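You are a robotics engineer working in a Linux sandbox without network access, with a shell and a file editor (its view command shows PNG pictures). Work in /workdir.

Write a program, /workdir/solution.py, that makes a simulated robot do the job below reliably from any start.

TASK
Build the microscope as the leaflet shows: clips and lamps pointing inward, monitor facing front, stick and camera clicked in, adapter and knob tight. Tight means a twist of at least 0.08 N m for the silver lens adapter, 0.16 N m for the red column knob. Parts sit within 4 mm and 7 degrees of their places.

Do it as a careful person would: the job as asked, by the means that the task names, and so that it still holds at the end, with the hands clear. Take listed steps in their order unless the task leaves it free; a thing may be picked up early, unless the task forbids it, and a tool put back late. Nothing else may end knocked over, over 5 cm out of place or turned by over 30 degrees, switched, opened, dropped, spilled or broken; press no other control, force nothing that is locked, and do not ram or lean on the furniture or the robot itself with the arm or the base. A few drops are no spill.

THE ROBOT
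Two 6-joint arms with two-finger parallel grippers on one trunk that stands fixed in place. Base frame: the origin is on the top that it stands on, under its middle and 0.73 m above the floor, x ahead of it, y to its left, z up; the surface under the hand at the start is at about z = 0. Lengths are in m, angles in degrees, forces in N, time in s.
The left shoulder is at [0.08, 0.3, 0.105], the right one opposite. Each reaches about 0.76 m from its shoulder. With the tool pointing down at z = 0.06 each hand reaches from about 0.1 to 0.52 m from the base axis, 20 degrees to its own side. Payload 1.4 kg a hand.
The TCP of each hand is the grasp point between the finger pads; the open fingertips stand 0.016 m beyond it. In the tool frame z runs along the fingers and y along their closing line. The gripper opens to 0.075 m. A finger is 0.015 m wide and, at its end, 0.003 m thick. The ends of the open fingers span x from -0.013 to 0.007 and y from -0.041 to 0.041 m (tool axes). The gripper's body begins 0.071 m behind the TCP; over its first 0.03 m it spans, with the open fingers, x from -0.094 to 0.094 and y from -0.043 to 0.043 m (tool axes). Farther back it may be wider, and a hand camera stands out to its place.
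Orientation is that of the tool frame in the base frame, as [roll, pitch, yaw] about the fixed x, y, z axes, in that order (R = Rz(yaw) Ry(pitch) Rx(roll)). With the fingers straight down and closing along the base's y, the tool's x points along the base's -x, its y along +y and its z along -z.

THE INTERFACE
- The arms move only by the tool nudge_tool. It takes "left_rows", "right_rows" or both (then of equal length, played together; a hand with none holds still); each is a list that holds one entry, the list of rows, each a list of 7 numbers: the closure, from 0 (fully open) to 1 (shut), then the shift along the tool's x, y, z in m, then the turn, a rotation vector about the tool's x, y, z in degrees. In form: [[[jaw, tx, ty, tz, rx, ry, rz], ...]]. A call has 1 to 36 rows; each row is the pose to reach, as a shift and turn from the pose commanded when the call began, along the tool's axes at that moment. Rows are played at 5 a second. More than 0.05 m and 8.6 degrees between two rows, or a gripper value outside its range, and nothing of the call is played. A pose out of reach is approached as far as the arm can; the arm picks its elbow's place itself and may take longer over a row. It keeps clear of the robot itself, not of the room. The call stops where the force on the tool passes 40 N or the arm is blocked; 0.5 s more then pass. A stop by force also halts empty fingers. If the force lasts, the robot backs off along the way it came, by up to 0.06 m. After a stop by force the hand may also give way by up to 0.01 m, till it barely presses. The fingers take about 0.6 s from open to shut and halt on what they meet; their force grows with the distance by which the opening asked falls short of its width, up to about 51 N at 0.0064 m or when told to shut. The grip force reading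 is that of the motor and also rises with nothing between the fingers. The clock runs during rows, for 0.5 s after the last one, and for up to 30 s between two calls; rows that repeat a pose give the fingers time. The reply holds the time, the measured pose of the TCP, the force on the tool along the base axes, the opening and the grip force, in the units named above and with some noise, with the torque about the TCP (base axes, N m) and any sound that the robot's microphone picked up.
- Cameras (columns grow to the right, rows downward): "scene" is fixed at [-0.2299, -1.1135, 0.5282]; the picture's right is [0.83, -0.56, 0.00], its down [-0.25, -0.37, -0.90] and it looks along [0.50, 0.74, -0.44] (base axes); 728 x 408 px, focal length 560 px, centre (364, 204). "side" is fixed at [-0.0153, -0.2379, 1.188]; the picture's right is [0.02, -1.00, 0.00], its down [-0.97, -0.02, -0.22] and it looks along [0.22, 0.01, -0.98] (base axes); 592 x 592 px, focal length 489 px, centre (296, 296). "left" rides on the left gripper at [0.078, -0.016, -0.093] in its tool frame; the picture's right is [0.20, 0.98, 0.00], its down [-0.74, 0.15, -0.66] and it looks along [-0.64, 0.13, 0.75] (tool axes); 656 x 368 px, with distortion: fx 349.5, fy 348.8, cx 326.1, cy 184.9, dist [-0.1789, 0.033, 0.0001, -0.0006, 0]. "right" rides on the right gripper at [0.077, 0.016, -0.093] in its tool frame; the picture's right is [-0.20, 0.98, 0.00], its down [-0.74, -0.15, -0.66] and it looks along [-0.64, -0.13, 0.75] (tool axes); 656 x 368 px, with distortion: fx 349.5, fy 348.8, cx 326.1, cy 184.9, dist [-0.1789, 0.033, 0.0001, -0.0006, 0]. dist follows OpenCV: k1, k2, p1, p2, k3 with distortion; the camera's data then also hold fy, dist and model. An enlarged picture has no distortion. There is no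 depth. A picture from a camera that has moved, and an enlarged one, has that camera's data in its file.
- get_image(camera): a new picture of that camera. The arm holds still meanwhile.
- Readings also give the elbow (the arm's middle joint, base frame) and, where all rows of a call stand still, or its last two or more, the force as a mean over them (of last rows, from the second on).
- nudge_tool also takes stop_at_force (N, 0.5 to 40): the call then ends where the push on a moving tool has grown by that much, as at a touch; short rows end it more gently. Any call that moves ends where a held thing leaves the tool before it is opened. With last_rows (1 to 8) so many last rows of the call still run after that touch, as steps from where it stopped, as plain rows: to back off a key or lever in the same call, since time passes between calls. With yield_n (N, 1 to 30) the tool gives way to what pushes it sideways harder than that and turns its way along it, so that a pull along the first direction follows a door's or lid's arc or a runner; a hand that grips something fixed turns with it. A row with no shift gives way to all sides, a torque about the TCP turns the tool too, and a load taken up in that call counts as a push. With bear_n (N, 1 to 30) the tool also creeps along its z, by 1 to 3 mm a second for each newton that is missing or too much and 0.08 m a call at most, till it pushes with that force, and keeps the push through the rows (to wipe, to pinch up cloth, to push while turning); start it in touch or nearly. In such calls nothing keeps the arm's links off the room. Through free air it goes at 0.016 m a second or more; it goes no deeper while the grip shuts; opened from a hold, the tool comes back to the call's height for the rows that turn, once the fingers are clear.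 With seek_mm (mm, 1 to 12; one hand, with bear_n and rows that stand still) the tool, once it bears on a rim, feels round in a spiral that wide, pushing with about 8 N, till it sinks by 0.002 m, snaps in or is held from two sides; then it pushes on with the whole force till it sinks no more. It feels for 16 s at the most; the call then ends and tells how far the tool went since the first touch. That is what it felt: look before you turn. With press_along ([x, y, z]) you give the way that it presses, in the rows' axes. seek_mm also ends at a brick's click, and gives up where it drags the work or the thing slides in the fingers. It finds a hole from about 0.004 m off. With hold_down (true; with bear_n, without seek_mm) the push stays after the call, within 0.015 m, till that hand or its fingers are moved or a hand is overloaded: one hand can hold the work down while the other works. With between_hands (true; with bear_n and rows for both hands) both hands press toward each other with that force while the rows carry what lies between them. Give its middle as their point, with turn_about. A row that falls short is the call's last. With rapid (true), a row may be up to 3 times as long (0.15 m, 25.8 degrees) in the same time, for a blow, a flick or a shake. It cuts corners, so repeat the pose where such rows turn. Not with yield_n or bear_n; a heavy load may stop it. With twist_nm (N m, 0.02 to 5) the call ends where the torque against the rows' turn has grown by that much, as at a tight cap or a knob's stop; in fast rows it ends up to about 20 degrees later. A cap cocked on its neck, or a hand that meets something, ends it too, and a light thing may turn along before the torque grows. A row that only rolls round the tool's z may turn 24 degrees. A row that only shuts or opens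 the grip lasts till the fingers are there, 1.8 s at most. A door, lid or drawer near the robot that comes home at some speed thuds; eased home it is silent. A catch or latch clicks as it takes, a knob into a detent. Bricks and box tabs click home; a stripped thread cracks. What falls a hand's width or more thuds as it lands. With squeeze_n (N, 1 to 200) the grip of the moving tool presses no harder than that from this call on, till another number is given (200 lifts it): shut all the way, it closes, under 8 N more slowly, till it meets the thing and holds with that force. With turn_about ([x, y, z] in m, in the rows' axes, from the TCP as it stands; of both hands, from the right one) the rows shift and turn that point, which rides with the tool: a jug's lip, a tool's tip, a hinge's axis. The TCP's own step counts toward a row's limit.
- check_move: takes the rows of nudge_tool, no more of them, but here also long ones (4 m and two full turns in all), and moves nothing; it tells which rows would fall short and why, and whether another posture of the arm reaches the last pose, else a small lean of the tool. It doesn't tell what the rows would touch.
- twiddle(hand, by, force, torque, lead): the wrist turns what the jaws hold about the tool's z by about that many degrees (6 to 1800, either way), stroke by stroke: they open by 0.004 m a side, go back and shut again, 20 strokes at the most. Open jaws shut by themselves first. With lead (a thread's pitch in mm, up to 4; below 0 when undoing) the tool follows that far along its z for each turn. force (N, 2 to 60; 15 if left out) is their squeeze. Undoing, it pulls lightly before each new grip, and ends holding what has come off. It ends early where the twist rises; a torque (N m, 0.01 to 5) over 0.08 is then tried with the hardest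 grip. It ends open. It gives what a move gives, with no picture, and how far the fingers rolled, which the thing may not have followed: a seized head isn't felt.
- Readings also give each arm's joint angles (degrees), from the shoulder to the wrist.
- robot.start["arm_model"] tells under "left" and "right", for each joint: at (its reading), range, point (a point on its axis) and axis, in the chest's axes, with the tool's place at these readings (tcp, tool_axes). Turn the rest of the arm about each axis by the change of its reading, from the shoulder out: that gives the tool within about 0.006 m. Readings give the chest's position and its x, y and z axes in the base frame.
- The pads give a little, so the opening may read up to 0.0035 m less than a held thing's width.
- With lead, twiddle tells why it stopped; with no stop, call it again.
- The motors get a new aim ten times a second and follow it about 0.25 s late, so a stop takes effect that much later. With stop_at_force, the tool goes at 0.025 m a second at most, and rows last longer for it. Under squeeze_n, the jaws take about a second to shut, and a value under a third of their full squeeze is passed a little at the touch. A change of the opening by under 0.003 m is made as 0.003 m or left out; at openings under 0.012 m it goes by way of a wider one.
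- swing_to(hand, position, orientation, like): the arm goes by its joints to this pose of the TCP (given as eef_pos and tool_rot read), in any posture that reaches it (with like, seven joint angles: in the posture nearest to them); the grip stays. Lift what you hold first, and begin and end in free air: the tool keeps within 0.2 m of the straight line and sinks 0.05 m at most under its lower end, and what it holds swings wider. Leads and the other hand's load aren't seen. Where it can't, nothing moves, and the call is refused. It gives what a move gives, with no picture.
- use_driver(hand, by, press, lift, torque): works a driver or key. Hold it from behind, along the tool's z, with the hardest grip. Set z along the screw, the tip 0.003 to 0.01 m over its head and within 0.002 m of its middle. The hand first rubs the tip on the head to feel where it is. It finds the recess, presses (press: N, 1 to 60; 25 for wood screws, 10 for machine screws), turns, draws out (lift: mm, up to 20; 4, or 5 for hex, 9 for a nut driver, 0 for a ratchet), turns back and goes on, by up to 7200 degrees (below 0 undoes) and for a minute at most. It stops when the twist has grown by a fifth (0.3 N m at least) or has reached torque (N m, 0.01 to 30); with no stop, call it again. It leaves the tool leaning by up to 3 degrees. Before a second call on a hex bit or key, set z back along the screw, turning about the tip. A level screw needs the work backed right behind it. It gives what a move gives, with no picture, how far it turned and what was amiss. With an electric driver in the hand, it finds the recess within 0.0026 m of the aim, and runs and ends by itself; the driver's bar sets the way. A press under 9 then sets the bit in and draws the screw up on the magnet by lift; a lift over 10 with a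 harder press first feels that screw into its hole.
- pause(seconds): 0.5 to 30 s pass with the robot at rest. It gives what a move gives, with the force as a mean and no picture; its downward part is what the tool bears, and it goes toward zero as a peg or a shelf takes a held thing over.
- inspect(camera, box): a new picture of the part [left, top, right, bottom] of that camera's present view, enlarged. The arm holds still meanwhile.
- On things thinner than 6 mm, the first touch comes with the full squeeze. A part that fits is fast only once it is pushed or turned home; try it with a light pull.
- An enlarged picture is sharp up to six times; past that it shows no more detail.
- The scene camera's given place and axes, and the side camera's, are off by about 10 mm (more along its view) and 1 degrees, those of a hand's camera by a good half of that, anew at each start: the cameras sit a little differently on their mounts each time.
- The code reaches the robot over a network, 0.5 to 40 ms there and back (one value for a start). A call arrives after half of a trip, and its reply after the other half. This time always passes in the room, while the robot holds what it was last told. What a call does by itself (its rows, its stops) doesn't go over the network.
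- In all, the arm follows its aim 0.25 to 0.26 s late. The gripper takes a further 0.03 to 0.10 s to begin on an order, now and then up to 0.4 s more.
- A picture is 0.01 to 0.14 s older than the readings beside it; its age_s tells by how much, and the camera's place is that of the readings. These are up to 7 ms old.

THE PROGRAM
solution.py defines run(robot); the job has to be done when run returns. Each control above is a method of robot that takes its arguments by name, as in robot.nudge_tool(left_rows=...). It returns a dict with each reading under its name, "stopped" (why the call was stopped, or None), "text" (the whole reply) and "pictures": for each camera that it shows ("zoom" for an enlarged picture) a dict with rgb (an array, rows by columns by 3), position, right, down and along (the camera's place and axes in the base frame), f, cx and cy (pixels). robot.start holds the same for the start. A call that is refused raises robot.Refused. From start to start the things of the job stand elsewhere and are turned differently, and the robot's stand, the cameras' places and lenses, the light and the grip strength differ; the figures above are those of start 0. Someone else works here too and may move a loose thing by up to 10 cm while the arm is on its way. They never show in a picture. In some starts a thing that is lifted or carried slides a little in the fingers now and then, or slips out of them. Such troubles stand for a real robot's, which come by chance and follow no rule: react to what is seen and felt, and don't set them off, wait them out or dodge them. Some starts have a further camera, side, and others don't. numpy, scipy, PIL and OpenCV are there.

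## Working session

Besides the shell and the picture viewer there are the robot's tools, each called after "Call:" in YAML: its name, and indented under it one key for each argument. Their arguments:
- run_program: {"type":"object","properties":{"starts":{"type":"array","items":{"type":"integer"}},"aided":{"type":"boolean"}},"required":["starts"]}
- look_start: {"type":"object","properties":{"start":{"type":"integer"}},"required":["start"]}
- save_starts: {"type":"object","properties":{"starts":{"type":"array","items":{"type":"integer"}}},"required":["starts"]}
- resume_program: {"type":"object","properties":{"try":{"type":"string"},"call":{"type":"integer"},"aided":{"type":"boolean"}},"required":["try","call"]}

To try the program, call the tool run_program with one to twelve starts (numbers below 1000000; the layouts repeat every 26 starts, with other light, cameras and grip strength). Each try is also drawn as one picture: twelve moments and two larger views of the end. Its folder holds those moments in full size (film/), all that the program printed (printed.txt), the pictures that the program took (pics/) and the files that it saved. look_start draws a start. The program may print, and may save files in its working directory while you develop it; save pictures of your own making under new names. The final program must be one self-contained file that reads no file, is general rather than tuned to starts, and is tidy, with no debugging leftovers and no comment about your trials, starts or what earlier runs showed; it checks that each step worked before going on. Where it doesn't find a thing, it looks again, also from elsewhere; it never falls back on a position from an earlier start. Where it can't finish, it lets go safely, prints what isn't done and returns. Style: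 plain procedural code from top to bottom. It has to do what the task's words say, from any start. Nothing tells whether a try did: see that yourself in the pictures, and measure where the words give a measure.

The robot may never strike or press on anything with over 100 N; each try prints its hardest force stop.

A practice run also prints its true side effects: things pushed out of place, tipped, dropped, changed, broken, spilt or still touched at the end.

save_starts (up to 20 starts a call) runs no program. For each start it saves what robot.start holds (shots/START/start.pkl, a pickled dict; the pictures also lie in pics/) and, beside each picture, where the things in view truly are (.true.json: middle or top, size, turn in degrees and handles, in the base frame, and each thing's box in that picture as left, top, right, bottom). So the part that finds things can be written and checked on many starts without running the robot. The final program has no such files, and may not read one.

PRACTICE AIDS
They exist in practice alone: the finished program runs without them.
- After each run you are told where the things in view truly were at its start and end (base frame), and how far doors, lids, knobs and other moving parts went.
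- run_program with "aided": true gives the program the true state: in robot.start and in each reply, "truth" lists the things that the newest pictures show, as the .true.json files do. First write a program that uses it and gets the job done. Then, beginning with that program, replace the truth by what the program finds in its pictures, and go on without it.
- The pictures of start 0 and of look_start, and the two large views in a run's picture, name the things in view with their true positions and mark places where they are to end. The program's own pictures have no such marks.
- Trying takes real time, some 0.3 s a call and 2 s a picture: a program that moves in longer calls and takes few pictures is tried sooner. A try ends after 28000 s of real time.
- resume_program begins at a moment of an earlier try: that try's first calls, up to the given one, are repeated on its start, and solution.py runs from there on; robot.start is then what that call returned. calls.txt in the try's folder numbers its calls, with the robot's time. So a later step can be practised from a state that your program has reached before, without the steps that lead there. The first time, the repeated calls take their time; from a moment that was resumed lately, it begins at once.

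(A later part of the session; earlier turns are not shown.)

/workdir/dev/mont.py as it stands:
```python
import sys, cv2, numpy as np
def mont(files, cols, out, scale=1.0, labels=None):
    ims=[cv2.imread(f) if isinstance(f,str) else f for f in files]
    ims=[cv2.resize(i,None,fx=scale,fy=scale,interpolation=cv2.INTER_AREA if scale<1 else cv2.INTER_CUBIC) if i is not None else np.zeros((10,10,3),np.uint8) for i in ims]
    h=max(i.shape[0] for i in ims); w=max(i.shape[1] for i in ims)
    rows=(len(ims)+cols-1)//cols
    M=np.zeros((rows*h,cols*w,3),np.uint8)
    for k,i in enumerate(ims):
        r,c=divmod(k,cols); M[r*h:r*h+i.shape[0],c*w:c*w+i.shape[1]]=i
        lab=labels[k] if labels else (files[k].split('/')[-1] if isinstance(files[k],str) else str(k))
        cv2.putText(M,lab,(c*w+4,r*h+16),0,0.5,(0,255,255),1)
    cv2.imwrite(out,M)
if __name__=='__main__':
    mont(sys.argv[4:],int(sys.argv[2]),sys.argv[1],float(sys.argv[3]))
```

```bash
cd /workdir; cat dev/dbg.py; cat src/95_build.py
```

```text
"""dev helpers: logging hooks, drawing, state save/restore"""
import os; os.environ.setdefault('OPENBLAS_NUM_THREADS','1'); os.environ.setdefault('OMP_NUM_THREADS','1')
import sys,time,pickle,copy,traceback
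sys.path.insert(0,'/workdir/dev')
import micro as m
from micro import *
from mont import mont
np.set_printoptions(precision=3,suppress=True,linewidth=170)
cv2.setNumThreads(1)
def vec(T): return (to_vector(T)*[1000,1000,1000,1/DEG,1/DEG,1/DEG]).round(2)
def draw(pic,items,scale=1.0,text=''):
    im=np.clip(pic.soft[...,::-1],0,255).astype(np.uint8); g=np.log(0.5)/np.log(max(0.1,min(0.5,im.mean()/255))); im=(255*(im/255.)**g).astype(np.uint8)
    im=cv2.resize(im,None,fx=scale,fy=scale,interpolation=cv2.INTER_CUBIC)
    for S,T,others,col in items:
        P,n=visible_edges(pic,S,T,others)
        for x,y in (project(pic,apply(T,P))+0.5)*scale-0.5: cv2.circle(im,(int(x*8),int(y*8)),7,col,-1,cv2.LINE_AA,3)
    cv2.putText(im,text,(4,im.shape[0]-8),0,0.55,(255,0,255),2)
    return im
class Spy:
    def __init__(s,robot,n=0): s._r=robot; s.n=n; s.start=robot.start; s.Refused=robot.Refused; s.last=robot.start; s.truth=robot.start.get('truth'); s.spent=0; s.log=[]; s.zoom=None
    def __getattr__(s,k):
        f=getattr(s._r,k)
        def g(**kw):
            t=time.time(); r=f(**kw); s.spent+=time.time()-t; s.n+=1; s.last=r if k not in('inspect','get_image','check_move') else s.last
            if r.get('truth'): s.truth=r['truth']
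            if 'zoom' in (r.get('pictures') or {}): s.zoom=r['pictures']['zoom']
            s.log.append((s.n,k,kw,{a:b for a,b in r.items() if a not in('pictures','arm_model')}))
            extra=[l for l in r.get('text','').split('\n') if l and not l.startswith(('time_s','left_','right_','chest','left joints allow','right joints allow')) and k!='inspect']
            if (r.get('stopped') or extra) and k!='get_image': print(f'   [{s.n}]',str(r.get('stopped') or '').replace('; the commanded pose is now the measured one',''),*extra)
            return r
        return g
def save(job,name):
    r=job.robot; job.robot=None; pickle.dump((job,r.n),open(name+'.pkl','wb')); job.robot=r; print(f'[{r.n}] saved {name}')
def load(robot,path):
    job,n=pickle.load(open(path,'rb')); job.robot=Spy(robot,n); job.failures=0; vars(job).setdefault('snaps',0); take_readings(job,robot.start)
    return job
def slim(pic):
    p=Record(**{k:v for k,v in vars(pic).items() if k not in('soft','arm','fingers')}); p.hand=pic.arm.hand; p.opening=pic.arm.opening; p.contents=copy.deepcopy(pic.arm.job.contents); return p
PICS=[]; T0=time.time(); OUT=sys.stdout
def tolog(): sys.stdout=open('log.txt','w',buffering=1)
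def say(*a): print(*a); print(*a,file=OUT)
def revive(run,state='surveyed'):
    job,n=pickle.load(open(f'/workdir/runs/{run}/{state}.pkl','rb')); P={p.n:p for p in pickle.load(open(f'/workdir/runs/{run}/pics.pkl','rb'))}
    import glob
    files=sorted(glob.glob(f'/workdir/runs/{run}/pics/*_zoom.png'),key=lambda f:int(os.path.basename(f).split('_')[0]))
    calls=[n for n,k,kw,r in pickle.load(open(f'/workdir/runs/{run}/log.pkl','rb')) if k=='inspect']; files=dict(zip(calls[::-1],files[::-1]))
    def get(n):
        p=Record(**vars(P[n])); p.arm=job.arms[p.hand]; p.fingers=finger_shape(round(p.opening,1))
        p.soft=cv2.GaussianBlur(cv2.imread(files[n])[...,::-1].astype(np.float32),(0,0),0.7)
        job.places=dict(p.places); job.contents=p.contents; p.arm.load=p.load; p.arm.mount=p.mount
        return p
    return job,P,get

def hook(pictures=True):
    os.makedirs('fits',exist_ok=True)
    fit0,photo0,measure0=m.fit,m.photograph,m.measure
    def photo(arm,points):
        pic=photo0(arm,points); pic.n=arm.job.robot.n; pic.truth=arm.job.robot.truth; pic.load=copy.copy(arm.load); pic.places=dict(arm.job.places); pic.mount=arm.mount; PICS.append(slim(pic)); return pic
    def meas(pic,name,guess,cover):
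        T,score,info=measure0(pic,name,guess,cover); d=vec(inv(guess)@T)
        if not getattr(m,'QUIET',False):
            print(f'   [{pic.n}] {pic.arm.hand[0]} {name} {score:.2f} d={d.round(1)}',versus(pic.truth,name,T))
            if pictures:
                o=occluders(pic,name,T); cv2.imwrite(f'fits/{pic.n:04d}_{name.replace(" ","_")}.jpg',draw(pic,[(shape_of(name),inv(pic.pose)@T,o,(0,255,255))],1,f'{pic.n} {name} {score:.2f}'))
        return T,score,info
    m.photograph,m.measure=photo,meas
def finish(job):
    pickle.dump(PICS,open('pics.pkl','wb')); pickle.dump(job.robot.log,open('log.pkl','wb'))
    say('real s',round(time.time()-T0),'in calls',round(job.robot.spent),'cpu',round(time.process_time()),'MB',__import__('resource').getrusage(0).ru_maxrss//1024)
TRUE={'plate':('blue stage plate',0,(0,0,-5)),'clip':('stage clip',0,(-11.4,0,-7)),'long sleeve':('long column sleeve',0,(0,0,-39)),'short sleeve':('short column sleeve',0,(0,0,-23)),
 'focus arm':('focus arm',90,(49.7,0,-14)),'bracket':('grey monitor bracket',0,(-64.5,0,-11)),'lamp':('spot lamp',0,(-10.5,0,-33)),'stick':('red memory stick',90,(0,0,-13)),
 'lens':('zoom lens',0,(0,0,-46)),'adapter':('silver lens adapter',0,(0,0,-12)),'camera':('blue camera',0,(0,0,-21)),'knob':('red column knob',0,(0,0,-9)),'monitor':('small monitor',90,(0,0,-40))}
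def true_pose(truth,name,near):
    k=kind_of(name)
    if k not in TRUE or not truth: return None
    n,dy,off=TRUE[k]; c=[pose(t['centre'],(t['yaw']+dy)*DEG*UP)@at(*off) for t in truth if t['name']==n]
    return min(c,key=lambda T:np.linalg.norm(T[:3,3]-near[:3,3]),default=None)
def versus(truth,name,T):
    W=true_pose(truth,name,T)
    if W is None: return ''
    k=kind_of(name); sym=PARTS[k].turn; d=vec(pose(T[:3,3]-W[:3,3])@pose(turn=to_vector(T@inv(W))[3:]))
    yaw=(np.degrees(np.arctan2(T[1,0],T[0,0])-np.arctan2(W[1,0],W[0,0]))+sym/2)%sym-sym/2 if sym else 0
    return f'err={d[:3].round(1)} tilt={np.degrees(T[:2,2]).round(1)} yaw={yaw:.1f}'
def all_truth(P):
    out={}
    for p in P:
        for t in p.truth or []: out[(t['name'],round(t['centre'][0],2),round(t['centre'][1],2))]=t
    return list(out.values())
def state(arm,tag=''):
    r=arm.job.robot.last; h=arm.hand
    print(f'   [{arm.job.robot.n}] {tag} {h[0]} tool',vec(tool(arm))[:3],'q',(arm.joints/DEG).round(0),'F',r[h+'_contact_force'],'M',r[h+'_wrist_torque'],'open',round(arm.opening,1),'t',r['time_s'])
def snap(job,tag,cam='scene',box=None):
    r=job.robot.inspect(camera=cam,box=box)['pictures']['zoom'] if box else job.robot.get_image(camera=cam)['pictures'][cam]
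    cv2.imwrite(f'fits/{job.robot.n:04d}_{tag}.jpg',np.asarray(r['rgb'])[...,::-1])
def trace(*names):
    for n in names:
        def wrap(f,n=n):
            def g(*a,**k):
                t=time.time(); r=f(*a,**k); arm=next((x for x in a if hasattr(x,'hand')),None)
                if arm: state(arm,n)
                return r
            return g
        setattr(m,n,wrap(getattr(m,n)))
def words(p):
    tilt=lambda g:np.degrees(np.arctan2(g[2,0],-g[2,2]))
    return f'{p.cost:.2f} {p.arm.hand[0]}{-tilt(p.grip):+.0f}'+(f'~{p.skew}' if any(p.skew) else '')+('' if not p.move else f'>{p.move.taker.hand[0]}{-tilt(p.move.grip):+.0f}' if p.move.taker else '_')
def rel(arm,goal): return vec(pose(-goal[:3,3])@tool(arm)@arm.load.pose@inv(pose(turn=to_vector(goal)[3:]))).round(1)
def trace_in():
    def after(name,f):
        f0=getattr(m,name)
        def g(*a,**k): r=f0(*a,**k); f(r,*a,**k); return r
        setattr(m,name,g)
    def before(name,f):
        f0=getattr(m,name)
        def g(*a,**k): f(*a,**k); return f0(*a,**k)
        setattr(m,name,g)
    N=lambda arm:f'   [{arm.job.robot.n}]'; F=lambda arm:arm.job.robot.last[arm.hand+'_contact_force']
    after('wipe',lambda r,arm,goal,*a:print(N(arm),'wiped',rel(arm,goal),F(arm),'q',(arm.joints/DEG).round(0)))
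    after('move_to_height',lambda r,arm,goal,h:print(N(arm),f'to {h/MM:.1f}',rel(arm,goal),F(arm)))
    after('engage',lambda r,arm,step,goal,l:print(N(arm),'engage',r,rel(arm,raised(goal,step.depth))))
    after('slide_home',lambda r,arm,step,goal:print(N(arm),'slide_home',r,rel(arm,goal)))
    after('screw',lambda r,arm,step,goal:print(N(arm),'screw',r,rel(arm,goal)))
    after('stroke_range',lambda r,arm,j:print(N(arm),'stroke',r))
    after('click_in',lambda r,arm,s:print(N(arm),'click_in',r))
    after('press',lambda r,arm,f:f>6 and state(arm,f'press {f}'))
    after('twist_of',lambda r,reply,arm,axis:print(N(arm),f'twist {r:.3f}',rel(arm,axis),reply[arm.hand+'_contact_force']))
    after('close_on',lambda r,arm,*a:state(arm,'close_on'))
    after('see_load',lambda r,arm:print(N(arm),'load',r,vec(pose(-PAD)@arm.load.pose@arm.load.grip@pose(PAD)).round(1)))
    after('gap_to_seat',lambda r,arm,name,step,seat:print(N(arm),'GAP',name,r and round(r,2),versus(arm.job.robot.truth,name,arm.job.places[name])))
    after('see_on_parent',lambda r,arm,name,parent,*d:print(N(arm),'on parent',name,None if r is None else vec(inv(inv(arm.job.places[parent])@arm.job.places[name])@r).round(1)))
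    after('clear_view',lambda r,arm,names:print(N(arm),'clear_view',arm.hand,names,round(r[1],2)))
    after('clip_turn',lambda r,job,name,goal:print(f'   [{job.robot.n}] CLIP',name,r and round(r,1),'true',versus(job.robot.truth,name,goal)))
    after('turn_clip',lambda r,job,name,goal:say(f'[{job.robot.n}] turned',name))
    before('find_tongue',lambda *a:Q.append(getattr(m,'QUIET',False)) or setattr(m,'QUIET',True))
    after('find_tongue',lambda r,pic,name,hub:setattr(m,'QUIET',Q.pop()) or print(f'   [{pic.n}] tongue',None if r is None else (round(float(yaw_of(inv(hub)@r)),1),versus(pic.truth,name,r))))
    before('carry_out',lambda p:print(N(p.arm),'PLAN',p.name,words(p)))
    before('insert',lambda arm,step,seat:save(arm.job,f'held{len(arm.job.done)}'))
    before('find_again',lambda job,name:setattr(m,'QUIET',True))
    def found(r,job,name): m.QUIET=False; say(f'[{job.robot.n}] found again',name,vec(job.places[name]).round(0),versus(job.robot.truth,name,job.places[name]))
    after('find_again',found)
    def begun(job,step):
        m.QUIET=False; print('=====',step.kind,job.robot.last['time_s'],round(time.time()-T0)); save(job,f'before{len(job.done)}'); pickle.dump(PICS,open('pics.pkl','wb'))
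    before('persist',begun)
    before('survey',lambda job:(say('base',vec(job.places['base'])),setattr(m,'QUIET',True)))
    def surveyed(r,job):
        truth=all_truth(PICS)
        for n,T in job.places.items(): print(n,vec(T),versus(truth,n,T))
        save(job,'surveyed')
    after('survey',surveyed)
    after('begin',lambda job,robot:JOB.append(job))
    def told(text):
        job=JOB[-1]; say(f'[{job.robot.n}] >>',text)
        e=sys.exc_info()[1]
        if e:
            print(''.join(traceback.format_tb(e.__traceback__)[-5:])); m.QUIET=False
            for a in job.arms.values(): state(a,a.load.name if a.load else '-')
            save(job,f'trouble{job.robot.n}')
            if job.robot.truth is not None and len(job.done)<15:
                snap(job,'trouble'); print(brief(job.robot.truth,LEAFLET[len(job.done)].kind.split()[-1]))
    m.print=told
JOB=[]; Q=[]
def brief(truth,*names): return ' | '.join(f"{t['name'].split()[-1]} {np.array(t['centre'])*1000} yaw {t['yaw']} tilt {t['tilt']}" for n in names for t in truth if n in t['name'])
def full(robot,path=None):
    """whole job, or the rest of it from a saved state"""
    hook(); tolog(); trace_in()
    try:
        if path:
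            job=load(robot,path); JOB.append(job)
            try:
                for st in LEAFLET[len(job.done):]:
                    m.persist(job,st)
                    if st in CLIP_CHECKS: m.straighten_clips(job,CLIP_CHECKS[st])
                m.print('built')
            except (Trouble,robot.Refused) as t: m.print(f'stopped {t}')
            m.withdraw(job)
        else: m.run(Spy(robot))
    except Exception: say(traceback.format_exc()[-1500:])
    finish(JOB[-1])
def level_views(job,name,z,count=2,near=0.13,far=0.22,lo=62,hi=88):
    arm=job.arms['right']; target=job.places[name][:3,3]*(1,1,0)+z*MM*UP; set_jaw(arm,75); last=None
    around,slant,roll,distance,up,aside=job.rng.uniform((0,lo*DEG,0,near,8*DEG,-0.3),(2*np.pi,hi*DEG,2*np.pi,far,16*DEG,0.3),(40000,6)).T
    cam=(pose(target,np.outer(around,UP))@pose(turn=np.outer(slant,(0,1,0)))@pose(np.outer(distance,UP),np.outer(roll,UP))@FINGERS_DOWN@pose(turn=np.c_[-up,aside,0*up]))
    q=joints_for(arm,cam@inv(arm.mount)); q=q[joint_room(arm,q)>4*DEG]; q=q[swing_is_safe(q)][:2500]; q=q[room_at(arm,q)>0.012]
    if len(q)==0: return say('no view',name)
    eye=camera_pose(arm,q)[:,:3,3]; way=(eye-target)/np.linalg.norm(eye-target,axis=1)[:,None]; merit=-way[:,2]
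    for i in range(len(q)):
        line=np.linspace(eye[i],target,25)
        for o,T in job.places.items():
            if o not in(name,'holder','stand','monitor' if name=='stand' else '') and distances(apply(inv(T),line),shape_of(o).solids).min()<0.015: merit[i]-=1
    for k in range(count):
        b=merit.argmax(); travel(arm,q[b]); pic=m.photograph(arm,apply(job.places[name],1.15*shape_of(name).corners)); PICS[-1].what=name; merit-=np.maximum(0,1-np.linalg.norm(way-way[b],axis=1))
def tru(job,*names):
    job.robot.get_image(camera='scene')
    return ' | '.join(f"{t['name'].split()[-1]} {np.array(t['centre'])*1000} yaw {t['yaw']} tilt {t['tilt']}" for n in names for t in job.robot.truth if n in t['name'])

# ---------------------------------------------------------------------------------------------------
# The build
# ---------------------------------------------------------------------------------------------------

def stand_at(arm, rest):
    """Puts the held part down on the table or, if it has a peg, back into its holder."""
    job, name = arm.job, arm.load.name
    make_room(arm)
    if kind_of(name) not in PEGS:
        return put_down(arm, rest)
    seat = inv(job.places["holder"]) @ rest
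    insert(arm, step(kind_of(name), "holder", seat, -shape_of(name).corners[:, 2].min() / MM), seat)
    job.contents["holder"][name] = seat


def lay_down(arm):
    """Puts the held part down at the spot that the arm reaches best."""
    places, load = obstacles(arm), arm.load
    rests = np.array([rest for rests, free in resting_places(arm.job, load.name, places) for rest in rests[free]])
    costs = strain_on_table(arm, rests, Record(poses=load.grip[None], widths=np.array([load.width])), places)[:, 0]
    if np.isinf(costs.min()):
        raise Trouble(f"there is no place to put the {load.name} down")
    stand_at(arm, rests[costs.argmin()])


def carry_out(plan):
    if np.isinf(plan.cost):
        raise Trouble(f"no grasp leads the {plan.name} to its seat")
    if not plan.arm.load:
        take(plan)
    if plan.move and plan.move.taker:
        hand_over(plan.arm, plan.move)
    elif plan.move:
        stand_at(plan.arm, plan.move.place)


def loads(job):
    return [arm.load.name for arm in job.arms.values() if arm.load]


def fetch(job, step):
    """Gets a part for a step into a hand that can put it in. Gives that arm."""
    for _ in range(5):
        plan = min((plan_moves(job, name, step) for name in loads(job) or waiting(job, step)), key=lambda plan: plan.cost)
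        grip = plan.grip
        carry_out(plan)
        if not plan.move and np.array_equal(plan.arm.load.grip, grip):
            return plan.arm
    raise Trouble(f"no grasp leads the {step.kind} to its seat")


def install(job, step):
    """Does one step of the leaflet, after moving aside the parts that it would shut in."""
    for name, number in [] if loads(job) else list(shut_in(job)):
        plan = plan_moves(job, name, LEAFLET[number], places_after(job, number))
        if np.isfinite(plan.cost):
            carry_out(plan)
    arm = fetch(job, step)
    load, seats = arm.load, step.seat @ symmetries(step.kind)
    costs = strain_at_goal(arm, job.places[step.parent] @ seats, load.grip[None], np.array([load.width]), step, obstacles(arm))
    insert(arm, step, seats[costs[:, 0].argmin()])
    job.done.append(load.name)


def free_hands(job):
    """After a trouble, notes what the hands have lost and draws the empty ones back."""
    for arm in job.arms.values():
        if arm.load and not holds(arm, arm.load.width):
            job.places[arm.load.name] = held_pose(arm)
            job.missing.append(arm.load.name)
            arm.load, width = None, arm.load.width
            set_jaw(arm, width + LOOSER)
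        if not arm.load and room_at(arm, arm.joints) < 0.01:
            set_jaw(arm, max(arm.jaw, arm.opening + LOOSER))
            play(arm, straight_line(arm, backed(tool(arm), 0.04)))


def persist(job, step):
    """Tries a step until it is done, each time finding first whatever has gone missing."""
    for attempt in range(8):
        try:
            job.failures = attempt
            if attempt:
                free_hands(job)
            for arm in job.arms.values():
                if arm.load and (kind_of(arm.load.name) != step.kind or attempt % 3 == 2):
                    lay_down(arm)
            while job.missing:
                find_again(job, job.missing[0])
                del job.missing[0]
            return install(job, step)
        except (Trouble, job.robot.Refused) as trouble:
            print(f"Fitting the {step.kind}: {trouble}.")
    raise Trouble(f"the {step.kind} could not be fitted")


def straighten_clips(job, tolerance):
    """Sees to it that the clips, which turn freely on their pins, point inward within some degrees."""
    for name, step in zip(job.done, LEAFLET):
        for _ in range(8 if step.kind == "clip" else 0):
            try:
                goal = job.places["base"] @ step.seat
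                turn = clip_turn(job, name, goal)
                job.places[name] = goal @ at(yaw=turn)
                if abs(turn) < tolerance:
                    break
                turn_clip(job, name, goal @ at(yaw=turn - np.clip(turn, -60, 60)))
            except (Trouble, job.robot.Refused) as trouble:
                print(f"Straightening the {name}: {trouble}.")
                free_hands(job)


def withdraw(job):
    """Puts down what the hands hold and takes them out of the way."""
    for arm in job.arms.values():
        try:
            free_hands(job)
            if arm.load:
                lay_down(arm)
            park(arm)
        except (Trouble, job.robot.Refused) as trouble:
            print(f"The {arm.hand} arm stays where it is: {trouble}.")


def run(robot):
    job = begin(robot)
    try:
        for arm in job.arms.values():
            rise(arm)
        for arm in job.arms.values():
            make_room(arm)
            find_mount(arm)
        find_base(job)
        survey(job)
        for step in LEAFLET:
            persist(job, step)
            if step in CLIP_CHECKS:
                straighten_clips(job, CLIP_CHECKS[step])
        print("The microscope is built.")
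    except (Trouble, robot.Refused) as trouble:
        print(f"Stopped: {trouble}. Not fitted: {', '.join(step.kind for step in LEAFLET[len(job.done):])}.")
    withdraw(job)
```

```bash
cd /workdir; cat src/10_head.py src/20_shapes.py src/30_kit.py
```

```text
"""Builds the microscope kit as its leaflet shows.

Edge models of the parts are fitted to the hand cameras' pictures. Views of the base calibrate both
arms. Each part then gets a grasp that suits both its place on the table and its seat, is lined up
over the seat by sight, and is put home by feel.

Poses are 4 x 4 matrices in the robot's base frame (metres); the kit's own measures are in mm.
"""
import re
from functools import lru_cache
from itertools import islice, permutations, product
from types import SimpleNamespace

import cv2
import numpy as np
from scipy.optimize import least_squares
from scipy.spatial import ConvexHull
from scipy.spatial.distance import cdist
from scipy.spatial.transform import Rotation

MM = 0.001
DEG = np.pi / 180
UP = np.array([0.0, 0.0, 1.0])


class Record(SimpleNamespace):
    """A bundle of values that can serve as a key."""
    __hash__, __eq__ = object.__hash__, object.__eq__


class Trouble(Exception):
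    """A step did not work."""


# ---------------------------------------------------------------------------------------------------
# Poses
# ---------------------------------------------------------------------------------------------------

def pose(shift=(0, 0, 0), turn=(0, 0, 0)):
    """Pose(s) from a shift and a rotation vector."""
    shift, turn = np.broadcast_arrays(np.asarray(shift, float), np.asarray(turn, float))
    T = np.zeros(shift.shape[:-1] + (4, 4))
    T[..., :3, :3] = Rotation.from_rotvec(turn.reshape(-1, 3).copy()).as_matrix().reshape(T[..., :3, :3].shape)
    T[..., :3, 3] = shift
    T[..., 3, 3] = 1
    return T


def at(x=0, y=0, z=0, yaw=0):
    """Upright pose from mm and degrees."""
    return pose(MM * np.array([x, y, z]), yaw * DEG * UP)


YAWS = np.array([at(yaw=yaw) for yaw in range(0, 360, 15)])


def yaw_of(T):
    return np.arctan2(T[..., 1, 0], T[..., 0, 0]) / DEG


def from_vector(x):
    return pose(x[..., :3], x[..., 3:])


def to_vector(T):
    turn = Rotation.from_matrix(T[..., :3, :3].reshape(-1, 3, 3)).as_rotvec()
    return np.concatenate([T[..., :3, 3], turn.reshape(T[..., :3, 3].shape)], -1)


def inv(T):
    return np.linalg.inv(T)


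def apply(T, points):
    return np.asarray(points) @ np.swapaxes(T[..., :3, :3], -1, -2) + T[..., None, :3, 3]


def raised(T, height):
    return pose(np.multiply.outer(height, UP)) @ T


def level_frame(T):
    """The base's axes at a pose's origin, given in that pose's frame."""
    return inv(T) @ pose(T[:3, 3])


def spread(shift, turn, frame=np.eye(4)):
    """Covariance of a pose from deviations (mm, degrees) along and about the axes of a frame given in it."""
    R, p = frame[:3, :3], frame[:3, 3]
    A = np.block([[R, np.cross(p, R.T).T], [np.zeros((3, 3)), R]])
    return A @ np.diag(np.r_[np.ones(3) * shift * MM, np.ones(3) * turn * DEG] ** 2) @ A.T


# ---------------------------------------------------------------------------------------------------
# Shapes: convex solids with the edges that show in a picture (t: top, b: bottom, s: sides)
# ---------------------------------------------------------------------------------------------------

def solid(corners, lines=(), rings=(), flanks=(), colour=None, bounds=None):
    return Record(corners=corners, lines=list(lines), rings=list(rings), flanks=list(flanks),
                  colour=colour, bounds=bounds, holes=[])


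def block(x0, x1, y0, y1, z0, z1, colour=None, edges="tbs", frame=np.eye(4)):
    outline = ((x0, y0), (x1, y0), (x1, y1), (x0, y1))
    c = apply(frame, MM * np.array([(x, y, z) for z in (z0, z1) for x, y in outline]))
    pairs = {"b": [(i, (i + 1) % 4) for i in range(4)], "t": [(4 + i, 4 + (i + 1) % 4) for i in range(4)],
             "s": [(i, i + 4) for i in range(4)]}
    middle = frame @ at((x0 + x1) / 2, (y0 + y1) / 2, (z0 + z1) / 2)
    half = MM * np.abs([x1 - x0, y1 - y0, z1 - z0]) / 2
    return solid(c, [(c[i], c[j]) for e in edges for i, j in pairs[e]], colour=colour, bounds=(inv(middle), half))


def drum(radius, z0, z1, colour=None, edges="tbs", frame=np.eye(4), top=None):
    ends = MM * np.array([(radius, z0), (top or radius, z1)])
    angles = np.arange(16) * np.pi / 8
    c = apply(frame, [(r * np.cos(a), r * np.sin(a), z) for r, z in ends for a in angles])
    rings = [(frame @ pose(z * UP), r) for e, (r, z) in zip("bt", ends) if e in edges]
    half = np.array([ends[:, 0].max(), MM * abs(z1 - z0) / 2])
    return solid(c, (), rings, [(frame, ends)] if "s" in edges else [], colour, (inv(frame @ at(z=(z0 + z1) / 2)), half))


def rounded(x, y, height, radius, colour):
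    """A block with rounded edges, which show only in its outline."""
    body = block(-x, x, -y, y, 0, height, colour)
    core = block(radius - x, x - radius, radius - y, y - radius, radius, height - radius)
    ways = np.array([way for way in product((0, 1), repeat=3) if any(way)])
    ways = MM * radius * ways / np.linalg.norm(ways, axis=1, keepdims=True)
    body.corners = np.vstack([c + ways * np.sign(c - core.corners.mean(0)) for c in core.corners])
    body.lines = []
    for a, b in core.lines:
        frame = pose(a, Rotation.align_vectors([b - a], [UP])[0].as_rotvec())
        body.flanks += drum(radius, 0, np.linalg.norm(b - a) / MM, edges="s", frame=frame).flanks
    return body


def cut(body, *holes):
    body.holes = list(holes)
    return body


def faces(corners):
    planes = ConvexHull(corners).equations
    return planes[np.unique(planes.round(5), axis=0, return_index=True)[1]]


def shape(*solids, lines=(), step=1.5 * MM):
    """Joins solids, and samples their edges and their coloured insides."""
    every = [b for s in solids for b in [s] + s.holes]
    points, ways = [np.zeros((0, 3))], [np.zeros((0, 3))]
    for a, b in [line for s in every for line in s.lines] + [MM * np.array(line) for line in lines]:
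        n = int(np.clip(np.linalg.norm(b - a) / step, 3, 50))
        points.append(np.linspace(a, b, n + 2)[1:-1])
        ways.append(np.tile((b - a) / np.linalg.norm(b - a), (n, 1)))
    for frame, radius in [ring for s in every for ring in s.rings]:
        a = np.linspace(0, 2 * np.pi, max(20, int(2 * np.pi * radius / step)), endpoint=False)
        points.append(apply(frame, radius * np.c_[np.cos(a), np.sin(a), 0 * a]))
        ways.append(np.c_[-np.sin(a), np.cos(a), 0 * a] @ frame[:3, :3].T)
    for s in every:
        s.planes = faces(s.corners)
    corners = np.vstack([s.corners for s in solids])
    coloured, inside, colours = [s for s in solids if s.colour], [np.zeros((0, 3))], []
    areas = np.array([ConvexHull(s.corners).area for s in coloured])
    for s, area in zip(coloured, areas):
        cloud = np.random.default_rng(0).uniform(s.corners.min(0), s.corners.max(0), (600, 3))
        within = [(cloud @ b.planes[:, :3].T + b.planes[:, 3]).max(1) < 0 for b in [s] + s.holes]
        inside.append(cloud[within[0] & ~np.any(within[1:], 0)][:int(60 * area / areas.sum())])
        colours += [s.colour] * len(inside[-1])
    return Record(solids=solids, points=np.vstack(points), ways=np.vstack(ways), corners=corners, step=step,
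                  flanks=[f for s in solids for f in s.flanks], inside=np.vstack(inside), colours=np.array(colours),
                  visible=bool(colours))


def distances(points, solids):
    """Signed distance of points from solids whose holes count as filled."""
    nearest = np.full(len(points), np.inf)
    for s in solids:
        frame, half = s.bounds
        p = np.abs(apply(frame, points))
        q = (p if len(half) == 3 else np.c_[np.hypot(p[:, 0], p[:, 1]), p[:, 2]]) - half
        nearest = np.minimum(nearest, np.linalg.norm(np.maximum(q, 0), axis=1) + np.minimum(q.max(1), 0))
    return nearest


# ---------------------------------------------------------------------------------------------------
# The kit. The base's frame lies under its middle, with x toward the column and y to the left.
# ---------------------------------------------------------------------------------------------------

DECK = 20.0                                                       # top of the base
COLUMN_X, COLUMN_TOP, STUD_TOP = 68.6, 188.0, 201.0
STAGE_X, PIN_Y, PIN_TOP, SOCKET_Y = -25.0, 45.0, 40.0, 80.0
SLOT_X, SLOT_Y = 52.0, 62.0
ACROSS = pose(turn=(-90 * DEG, 0, 0))                             # lays a drum along y
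LAMP_HEAD = pose((22 * MM, 0, 68 * MM), (0, 2.24, 0))


def collar(half, height, colour):
    return cut(block(-half, half, -half, half, 0, height, colour), block(-11.4, 11.4, -11.4, 11.4, 0, height, edges="t"))


SHAPES = {
    "base": shape(
        cut(block(-94.8, 94.8, -100, 100, 4, DECK, "pale"),
            *[block(-6.2, 6.2, -6.2, 6.2, 8, DECK, edges="t", frame=at(STAGE_X, y)) for y in (SOCKET_Y, -SOCKET_Y)],
            block(-6.4, 6.4, -2.5, 2.5, 10, DECK, edges="t", frame=at(SLOT_X, SLOT_Y))),
        block(-10.9, 10.9, -10.9, 10.9, DECK, COLUMN_TOP, edges="ts", frame=at(COLUMN_X)),
        drum(3.8, COLUMN_TOP, STUD_TOP, edges="ts", frame=at(COLUMN_X)),
        *[drum(2.4, DECK, PIN_TOP, edges="ts", frame=at(STAGE_X, y)) for y in (PIN_Y, -PIN_Y)]),
    "plate": shape(cut(block(-55, 55, -27.9, 27.9, 0, 10, "blue"),
                       *[drum(2.9, 0, 10, edges="t", frame=at(x)) for x in (PIN_Y, -PIN_Y)])),
    "clip": shape(cut(drum(7.5, 0, 14, "dark"), drum(2.85, 0, 14, edges="t")), block(6, 30, -4, 4, 0, 1.2, "any", "t"),
                  step=1 * MM),
    "holder": shape(block(-21, 21, -85.4, 85.4, 0, 18, "wood")),
    "stick": shape(rounded(9, 4.5, 36, 2, "red"), block(-5.7, 5.7, -2.2, 2.2, -10, 0, edges="bs"), step=1 * MM),
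    "lamp": shape(rounded(11, 11, 24, 1.9, "dark"), block(-5.8, 5.8, -5.8, 5.8, -12, 0, edges="bs"),
                  drum(3.1, 24, 64, edges="s"), block(-3, 18, -3, 3, 66, 78, edges=""),
                  drum(8.5, -1.5, 7, "dark", "ts", LAMP_HEAD), drum(4, -7, -1.5, edges="", frame=LAMP_HEAD, top=8.5)),
    "long sleeve": shape(collar(15, 78, "dark")),
    "short sleeve": shape(collar(15, 46, "dark")),
    "focus arm": shape(
        collar(18.8, 28, "pale"), block(-73, -18.8, -12.9, 12.9, 0.5, 27.5, "pale", ""),
        cut(drum(25, 0, 28, "pale", frame=at(-93)), drum(18.3, 0, 28, edges="t", frame=at(-93))),
        *[drum(11.8, 12.9 * side, 24 * side, "dark", "ts", at(-42.7, 0, 14) @ ACROSS) for side in (1, -1)],
        lines=[[(-71, y, z), (-18.8, y, z)] for y in (12.9, -12.9) for z in (0.5, 27.5)]),
    "lens": shape(drum(18, 0, 56.5, "dark", "bs"), drum(18, 9.5, 12.5, edges="tb"), drum(23, 56.5, 62.5),
                  drum(20, 62.5, 84, "dark", "bs"), drum(20, 84, 85.6, edges="t", top=19),
                  drum(12.1, 86, 91.7, "grey", top=12)),
    "adapter": shape(drum(17.8, 0, 15.25, "grey"), drum(11.5, 15.25, 22.5, "pale", "s"),
                     drum(11.5, 22.5, 24, edges="t", top=10)),
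    "camera": shape(drum(21, 0, 36, "dark"), drum(21, 36, 39, edges="s"), drum(21, 39, 41, edges="t", top=19)),
    "bracket": shape(
        collar(18, 16, "grey"), block(18, 39.3, -10.4, 10.4, 0, 12.25, "grey", ""),
        cut(block(39.3, 147, -11.9, 11.9, 0, 21.7, "grey"), block(42.4, 144, -7.45, 7.45, 5, 21.7, edges="t")),
        lines=[[(18, y, z), (39.3, y, z)] for y in (10.4, -10.4) for z in (0, 12.25)]),
    "knob": shape(drum(13, 0, 4.4, edges="b"), drum(15.7, 4.4, 14.3, "red"), drum(15.7, 14.3, 18, "red", "t", top=13.9),
                  step=1 * MM),
    "stand": shape(block(-21.8, 21.8, -56, 56, 0, 18, "wood")),
    "monitor": shape(rounded(7, 50, 80, 2, "any"), lines=[[(-7.2, -46, z), (-7.2, 46, z)] for z in (21.2, 77.2)]
                     + [[(-7.2, y, 21.2), (-7.2, y, 77.2)] for y in (46, -46)]),
    # The leaflet, the wall and the neighbouring kits, in the base's frame.
    "surroundings": shape(block(0, 150, -60, 420, 0, 310, edges="", frame=pose((0.175, 0, 0), (0, 33 * DEG, 0))),
                          block(400, 600, -900, 900, 0, 900, edges=""), block(-120, 400, 420, 1100, 0, 110, edges=""),
                          block(175, 400, 420, 1100, 0, 260, edges=""), block(-250, 400, -1100, -600, 0, 100, edges=""),
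                          block(175, 400, -1100, -600, 0, 260, edges="")),
    # Room to keep out of while the loose parts, or even the base, have not been found.
    "loose parts": shape(block(-250, 400, -650, 550, 0, 100, edges="")),
    "anything": shape(block(120, 900, -900, 900, 0, 220, edges=""), block(540, 900, -900, 900, 0, 300, edges=""),
                      block(640, 900, -900, 900, 0, 900, edges="")),
    "table": shape(block(-900, 900, -1200, 1200, -100, 0, edges="")),
    # The robot's own mast, and an arm's foot below its shoulder.
    "mast": shape(drum(55, 0, 70, edges=""), block(-200, 30, -35, 35, 0, 900, edges="")),
    "foot": shape(drum(52, -105, 35, edges=""), block(-38, 38, -102, 102, -105, -97, edges="")),
}


# What stands in the wooden holders, and where.
CONTENTS = {"holder": {"stick": at(0, -60, 18), "first lamp": at(0, 0, 18), "second lamp": at(0, 60, 18)},
            "stand": {"monitor": at(z=5)}}
# The parts that stand on a peg, and the steps by which they can be turned in the holder.
PEGS = {"stick": 180, "lamp": 90}
# The things that lie loose on the table, the plainest first.
LOOSE = ["holder", "stand", "plate", "knob", "focus arm", "bracket", "camera", "lens", "long sleeve", "short sleeve",
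         "adapter", "first clip", "second clip"]


def part(turn, *pinches, reversible=False, edgewise=()):
    """The turn after which a part looks the same (0 if round), its pinches (cost, width, points, closing directions),
    whether it may go either way up, and the pinches that close along its height."""
    return Record(turn=turn, pinches=pinches, reversible=reversible, edgewise=edgewise)


PARTS = {
    "holder": part(180),
    "stand": part(180),
    "plate": part(180, (0, 55.8, [(0, 0, 5)], [90]), reversible=True,
                  edgewise=[(0.1, 10, [(0, 20, 5), (30, 20, 5), (-30, 20, 5), (48, 15, 5), (-48, 15, 5)], [90, 270])]),
    "clip": part(360, (0, 15, [(0, 0, 13)], [90, 270]), (0.05, 15, [(0, 0, 13)], [30, 60, 120, 150, 210, 240, 300, 330])),
    "stick": part(180, (0, 8.8, [(0, 0, 20)], [90]), (0.1, 17.8, [(0, 0, 20)], [0])),
    "lamp": part(360, (0, 21.6, [(0, 0, 14)], [90, 270]), (0.05, 21.6, [(0, 0, 14)], [0, 180]),
                 (0.8, 6.2, [(0, 0, 45)], [90, 270])),
    "long sleeve": part(90, (0, 30, [(0, 0, 56)], [90]), (0.05, 30, [(0, 0, 68), (7, 0, 68), (0, 0, 73)], [90]),
                        reversible=True),
    "short sleeve": part(90, (0, 30, [(0, 0, 24)], [90]), (0.05, 30, [(0, 0, 37), (7, 0, 37), (-7, 0, 37)], [90]),
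                         reversible=True),
    "focus arm": part(360, (0, 37.6, [(-4, 0, 15)], [90, 270]), (0.1, 37.6, [(-10, 0, 19)], [90, 270]),
                      (0.3, 48, [(-42.7, 0, 14)], [90, 270])),
    "lens": part(0, (0, 40, [(0, 0, 78)], [0])),
    "adapter": part(0, (0, 35.6, [(0, 0, 13)], [0])),
    "camera": part(0, (0, 42, [(0, 0, 18), (0, 0, 30)], [0])),
    "bracket": part(360, (0, 36, [(4, 0, 8)], [90, 270]), (0.05, 36, [(-8, 0, 8)], [90, 270]),
                    (0.25, 23.8, [(50, 0, 12)], [90, 270]), (0.4, 23.8, [(75, 0, 12), (100, 0, 12)], [90, 270])),
    "knob": part(0, (0, 31.4, [(0, 0, 12.5)], [0])),
    "monitor": part(360, (0, 14, [(0, 0, 66)], [0, 180]),
                    (0.1, 14, [(0, y, z) for y in (42, -42) for z in (30, 50, 72)], [0, 180]),
                    (0.3, 14, [(0, 47, 55), (0, 47, 70)], [0])),
}


def step(kind, parent, seat, depth, free=3.5, push=6, sag=0, clicks=False, thread=None):
    """A part, the thing that takes it, its seat on that thing, how far it comes down into the seat, the least that it
    drops in freely (mm), the push that it needs and how it tips when let go. A thread is given by its turn in degrees
    and the twist to reach, with a margin."""
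    return Record(kind=kind, parent=parent, seat=seat, depth=depth * MM, free=free * MM, push=push, clicks=clicks,
                  thread=thread, stroke=45 if thread else 0, sag=pose(turn=(0, sag * DEG, 0)))


LEAFLET = [
    step("plate", "base", at(STAGE_X, 0, DECK, 90), 20),
    step("clip", "base", at(STAGE_X, PIN_Y, 30, -90), 10),
    step("clip", "base", at(STAGE_X, -PIN_Y, 30, 90), 10),
    step("stick", "base", at(SLOT_X, SLOT_Y, DECK), 10, free=1.8, push=15, clicks=True),
    step("lamp", "base", at(STAGE_X, SOCKET_Y, DECK, -90), 12),
    step("lamp", "base", at(STAGE_X, -SOCKET_Y, DECK, 90), 12),
    step("long sleeve", "base", at(COLUMN_X, 0, DECK), 168),
    step("focus arm", "base", at(COLUMN_X, 0, 98.4), 90, sag=-1.8),
    step("lens", "focus arm", at(-93, 0, -29), 56.5),
    step("adapter", "lens", at(0, 0, 86), 6, free=1.5, push=17, thread=(1050, 0.12)),
    step("camera", "adapter", at(0, 0, 15.25), 7.5, free=2.8, push=22, clicks=True),
    step("short sleeve", "base", at(COLUMN_X, 0, 126.6), 61.5),
    step("bracket", "base", at(COLUMN_X, 0, 172.8, -90), 15.2, sag=2.5),
    step("knob", "base", at(COLUMN_X, 0, 189), 12, push=4, thread=(2100, 0.27)),
    step("monitor", "bracket", at(93.2, 0, 5, 90), 17),
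]
# The steps after which the clips are checked, with the degrees by which they may be off.
CLIP_CHECKS = {LEAFLET[2]: 3, LEAFLET[10]: 4.5, LEAFLET[14]: 5}


def kind_of(name):
    return re.sub("^(first|second|left|right) ", "", name)


def shape_of(name):
    return SHAPES[kind_of(name)]


def symmetries(name):
    return YAWS[::PARTS[kind_of(name)].turn // 15 or 1]
```

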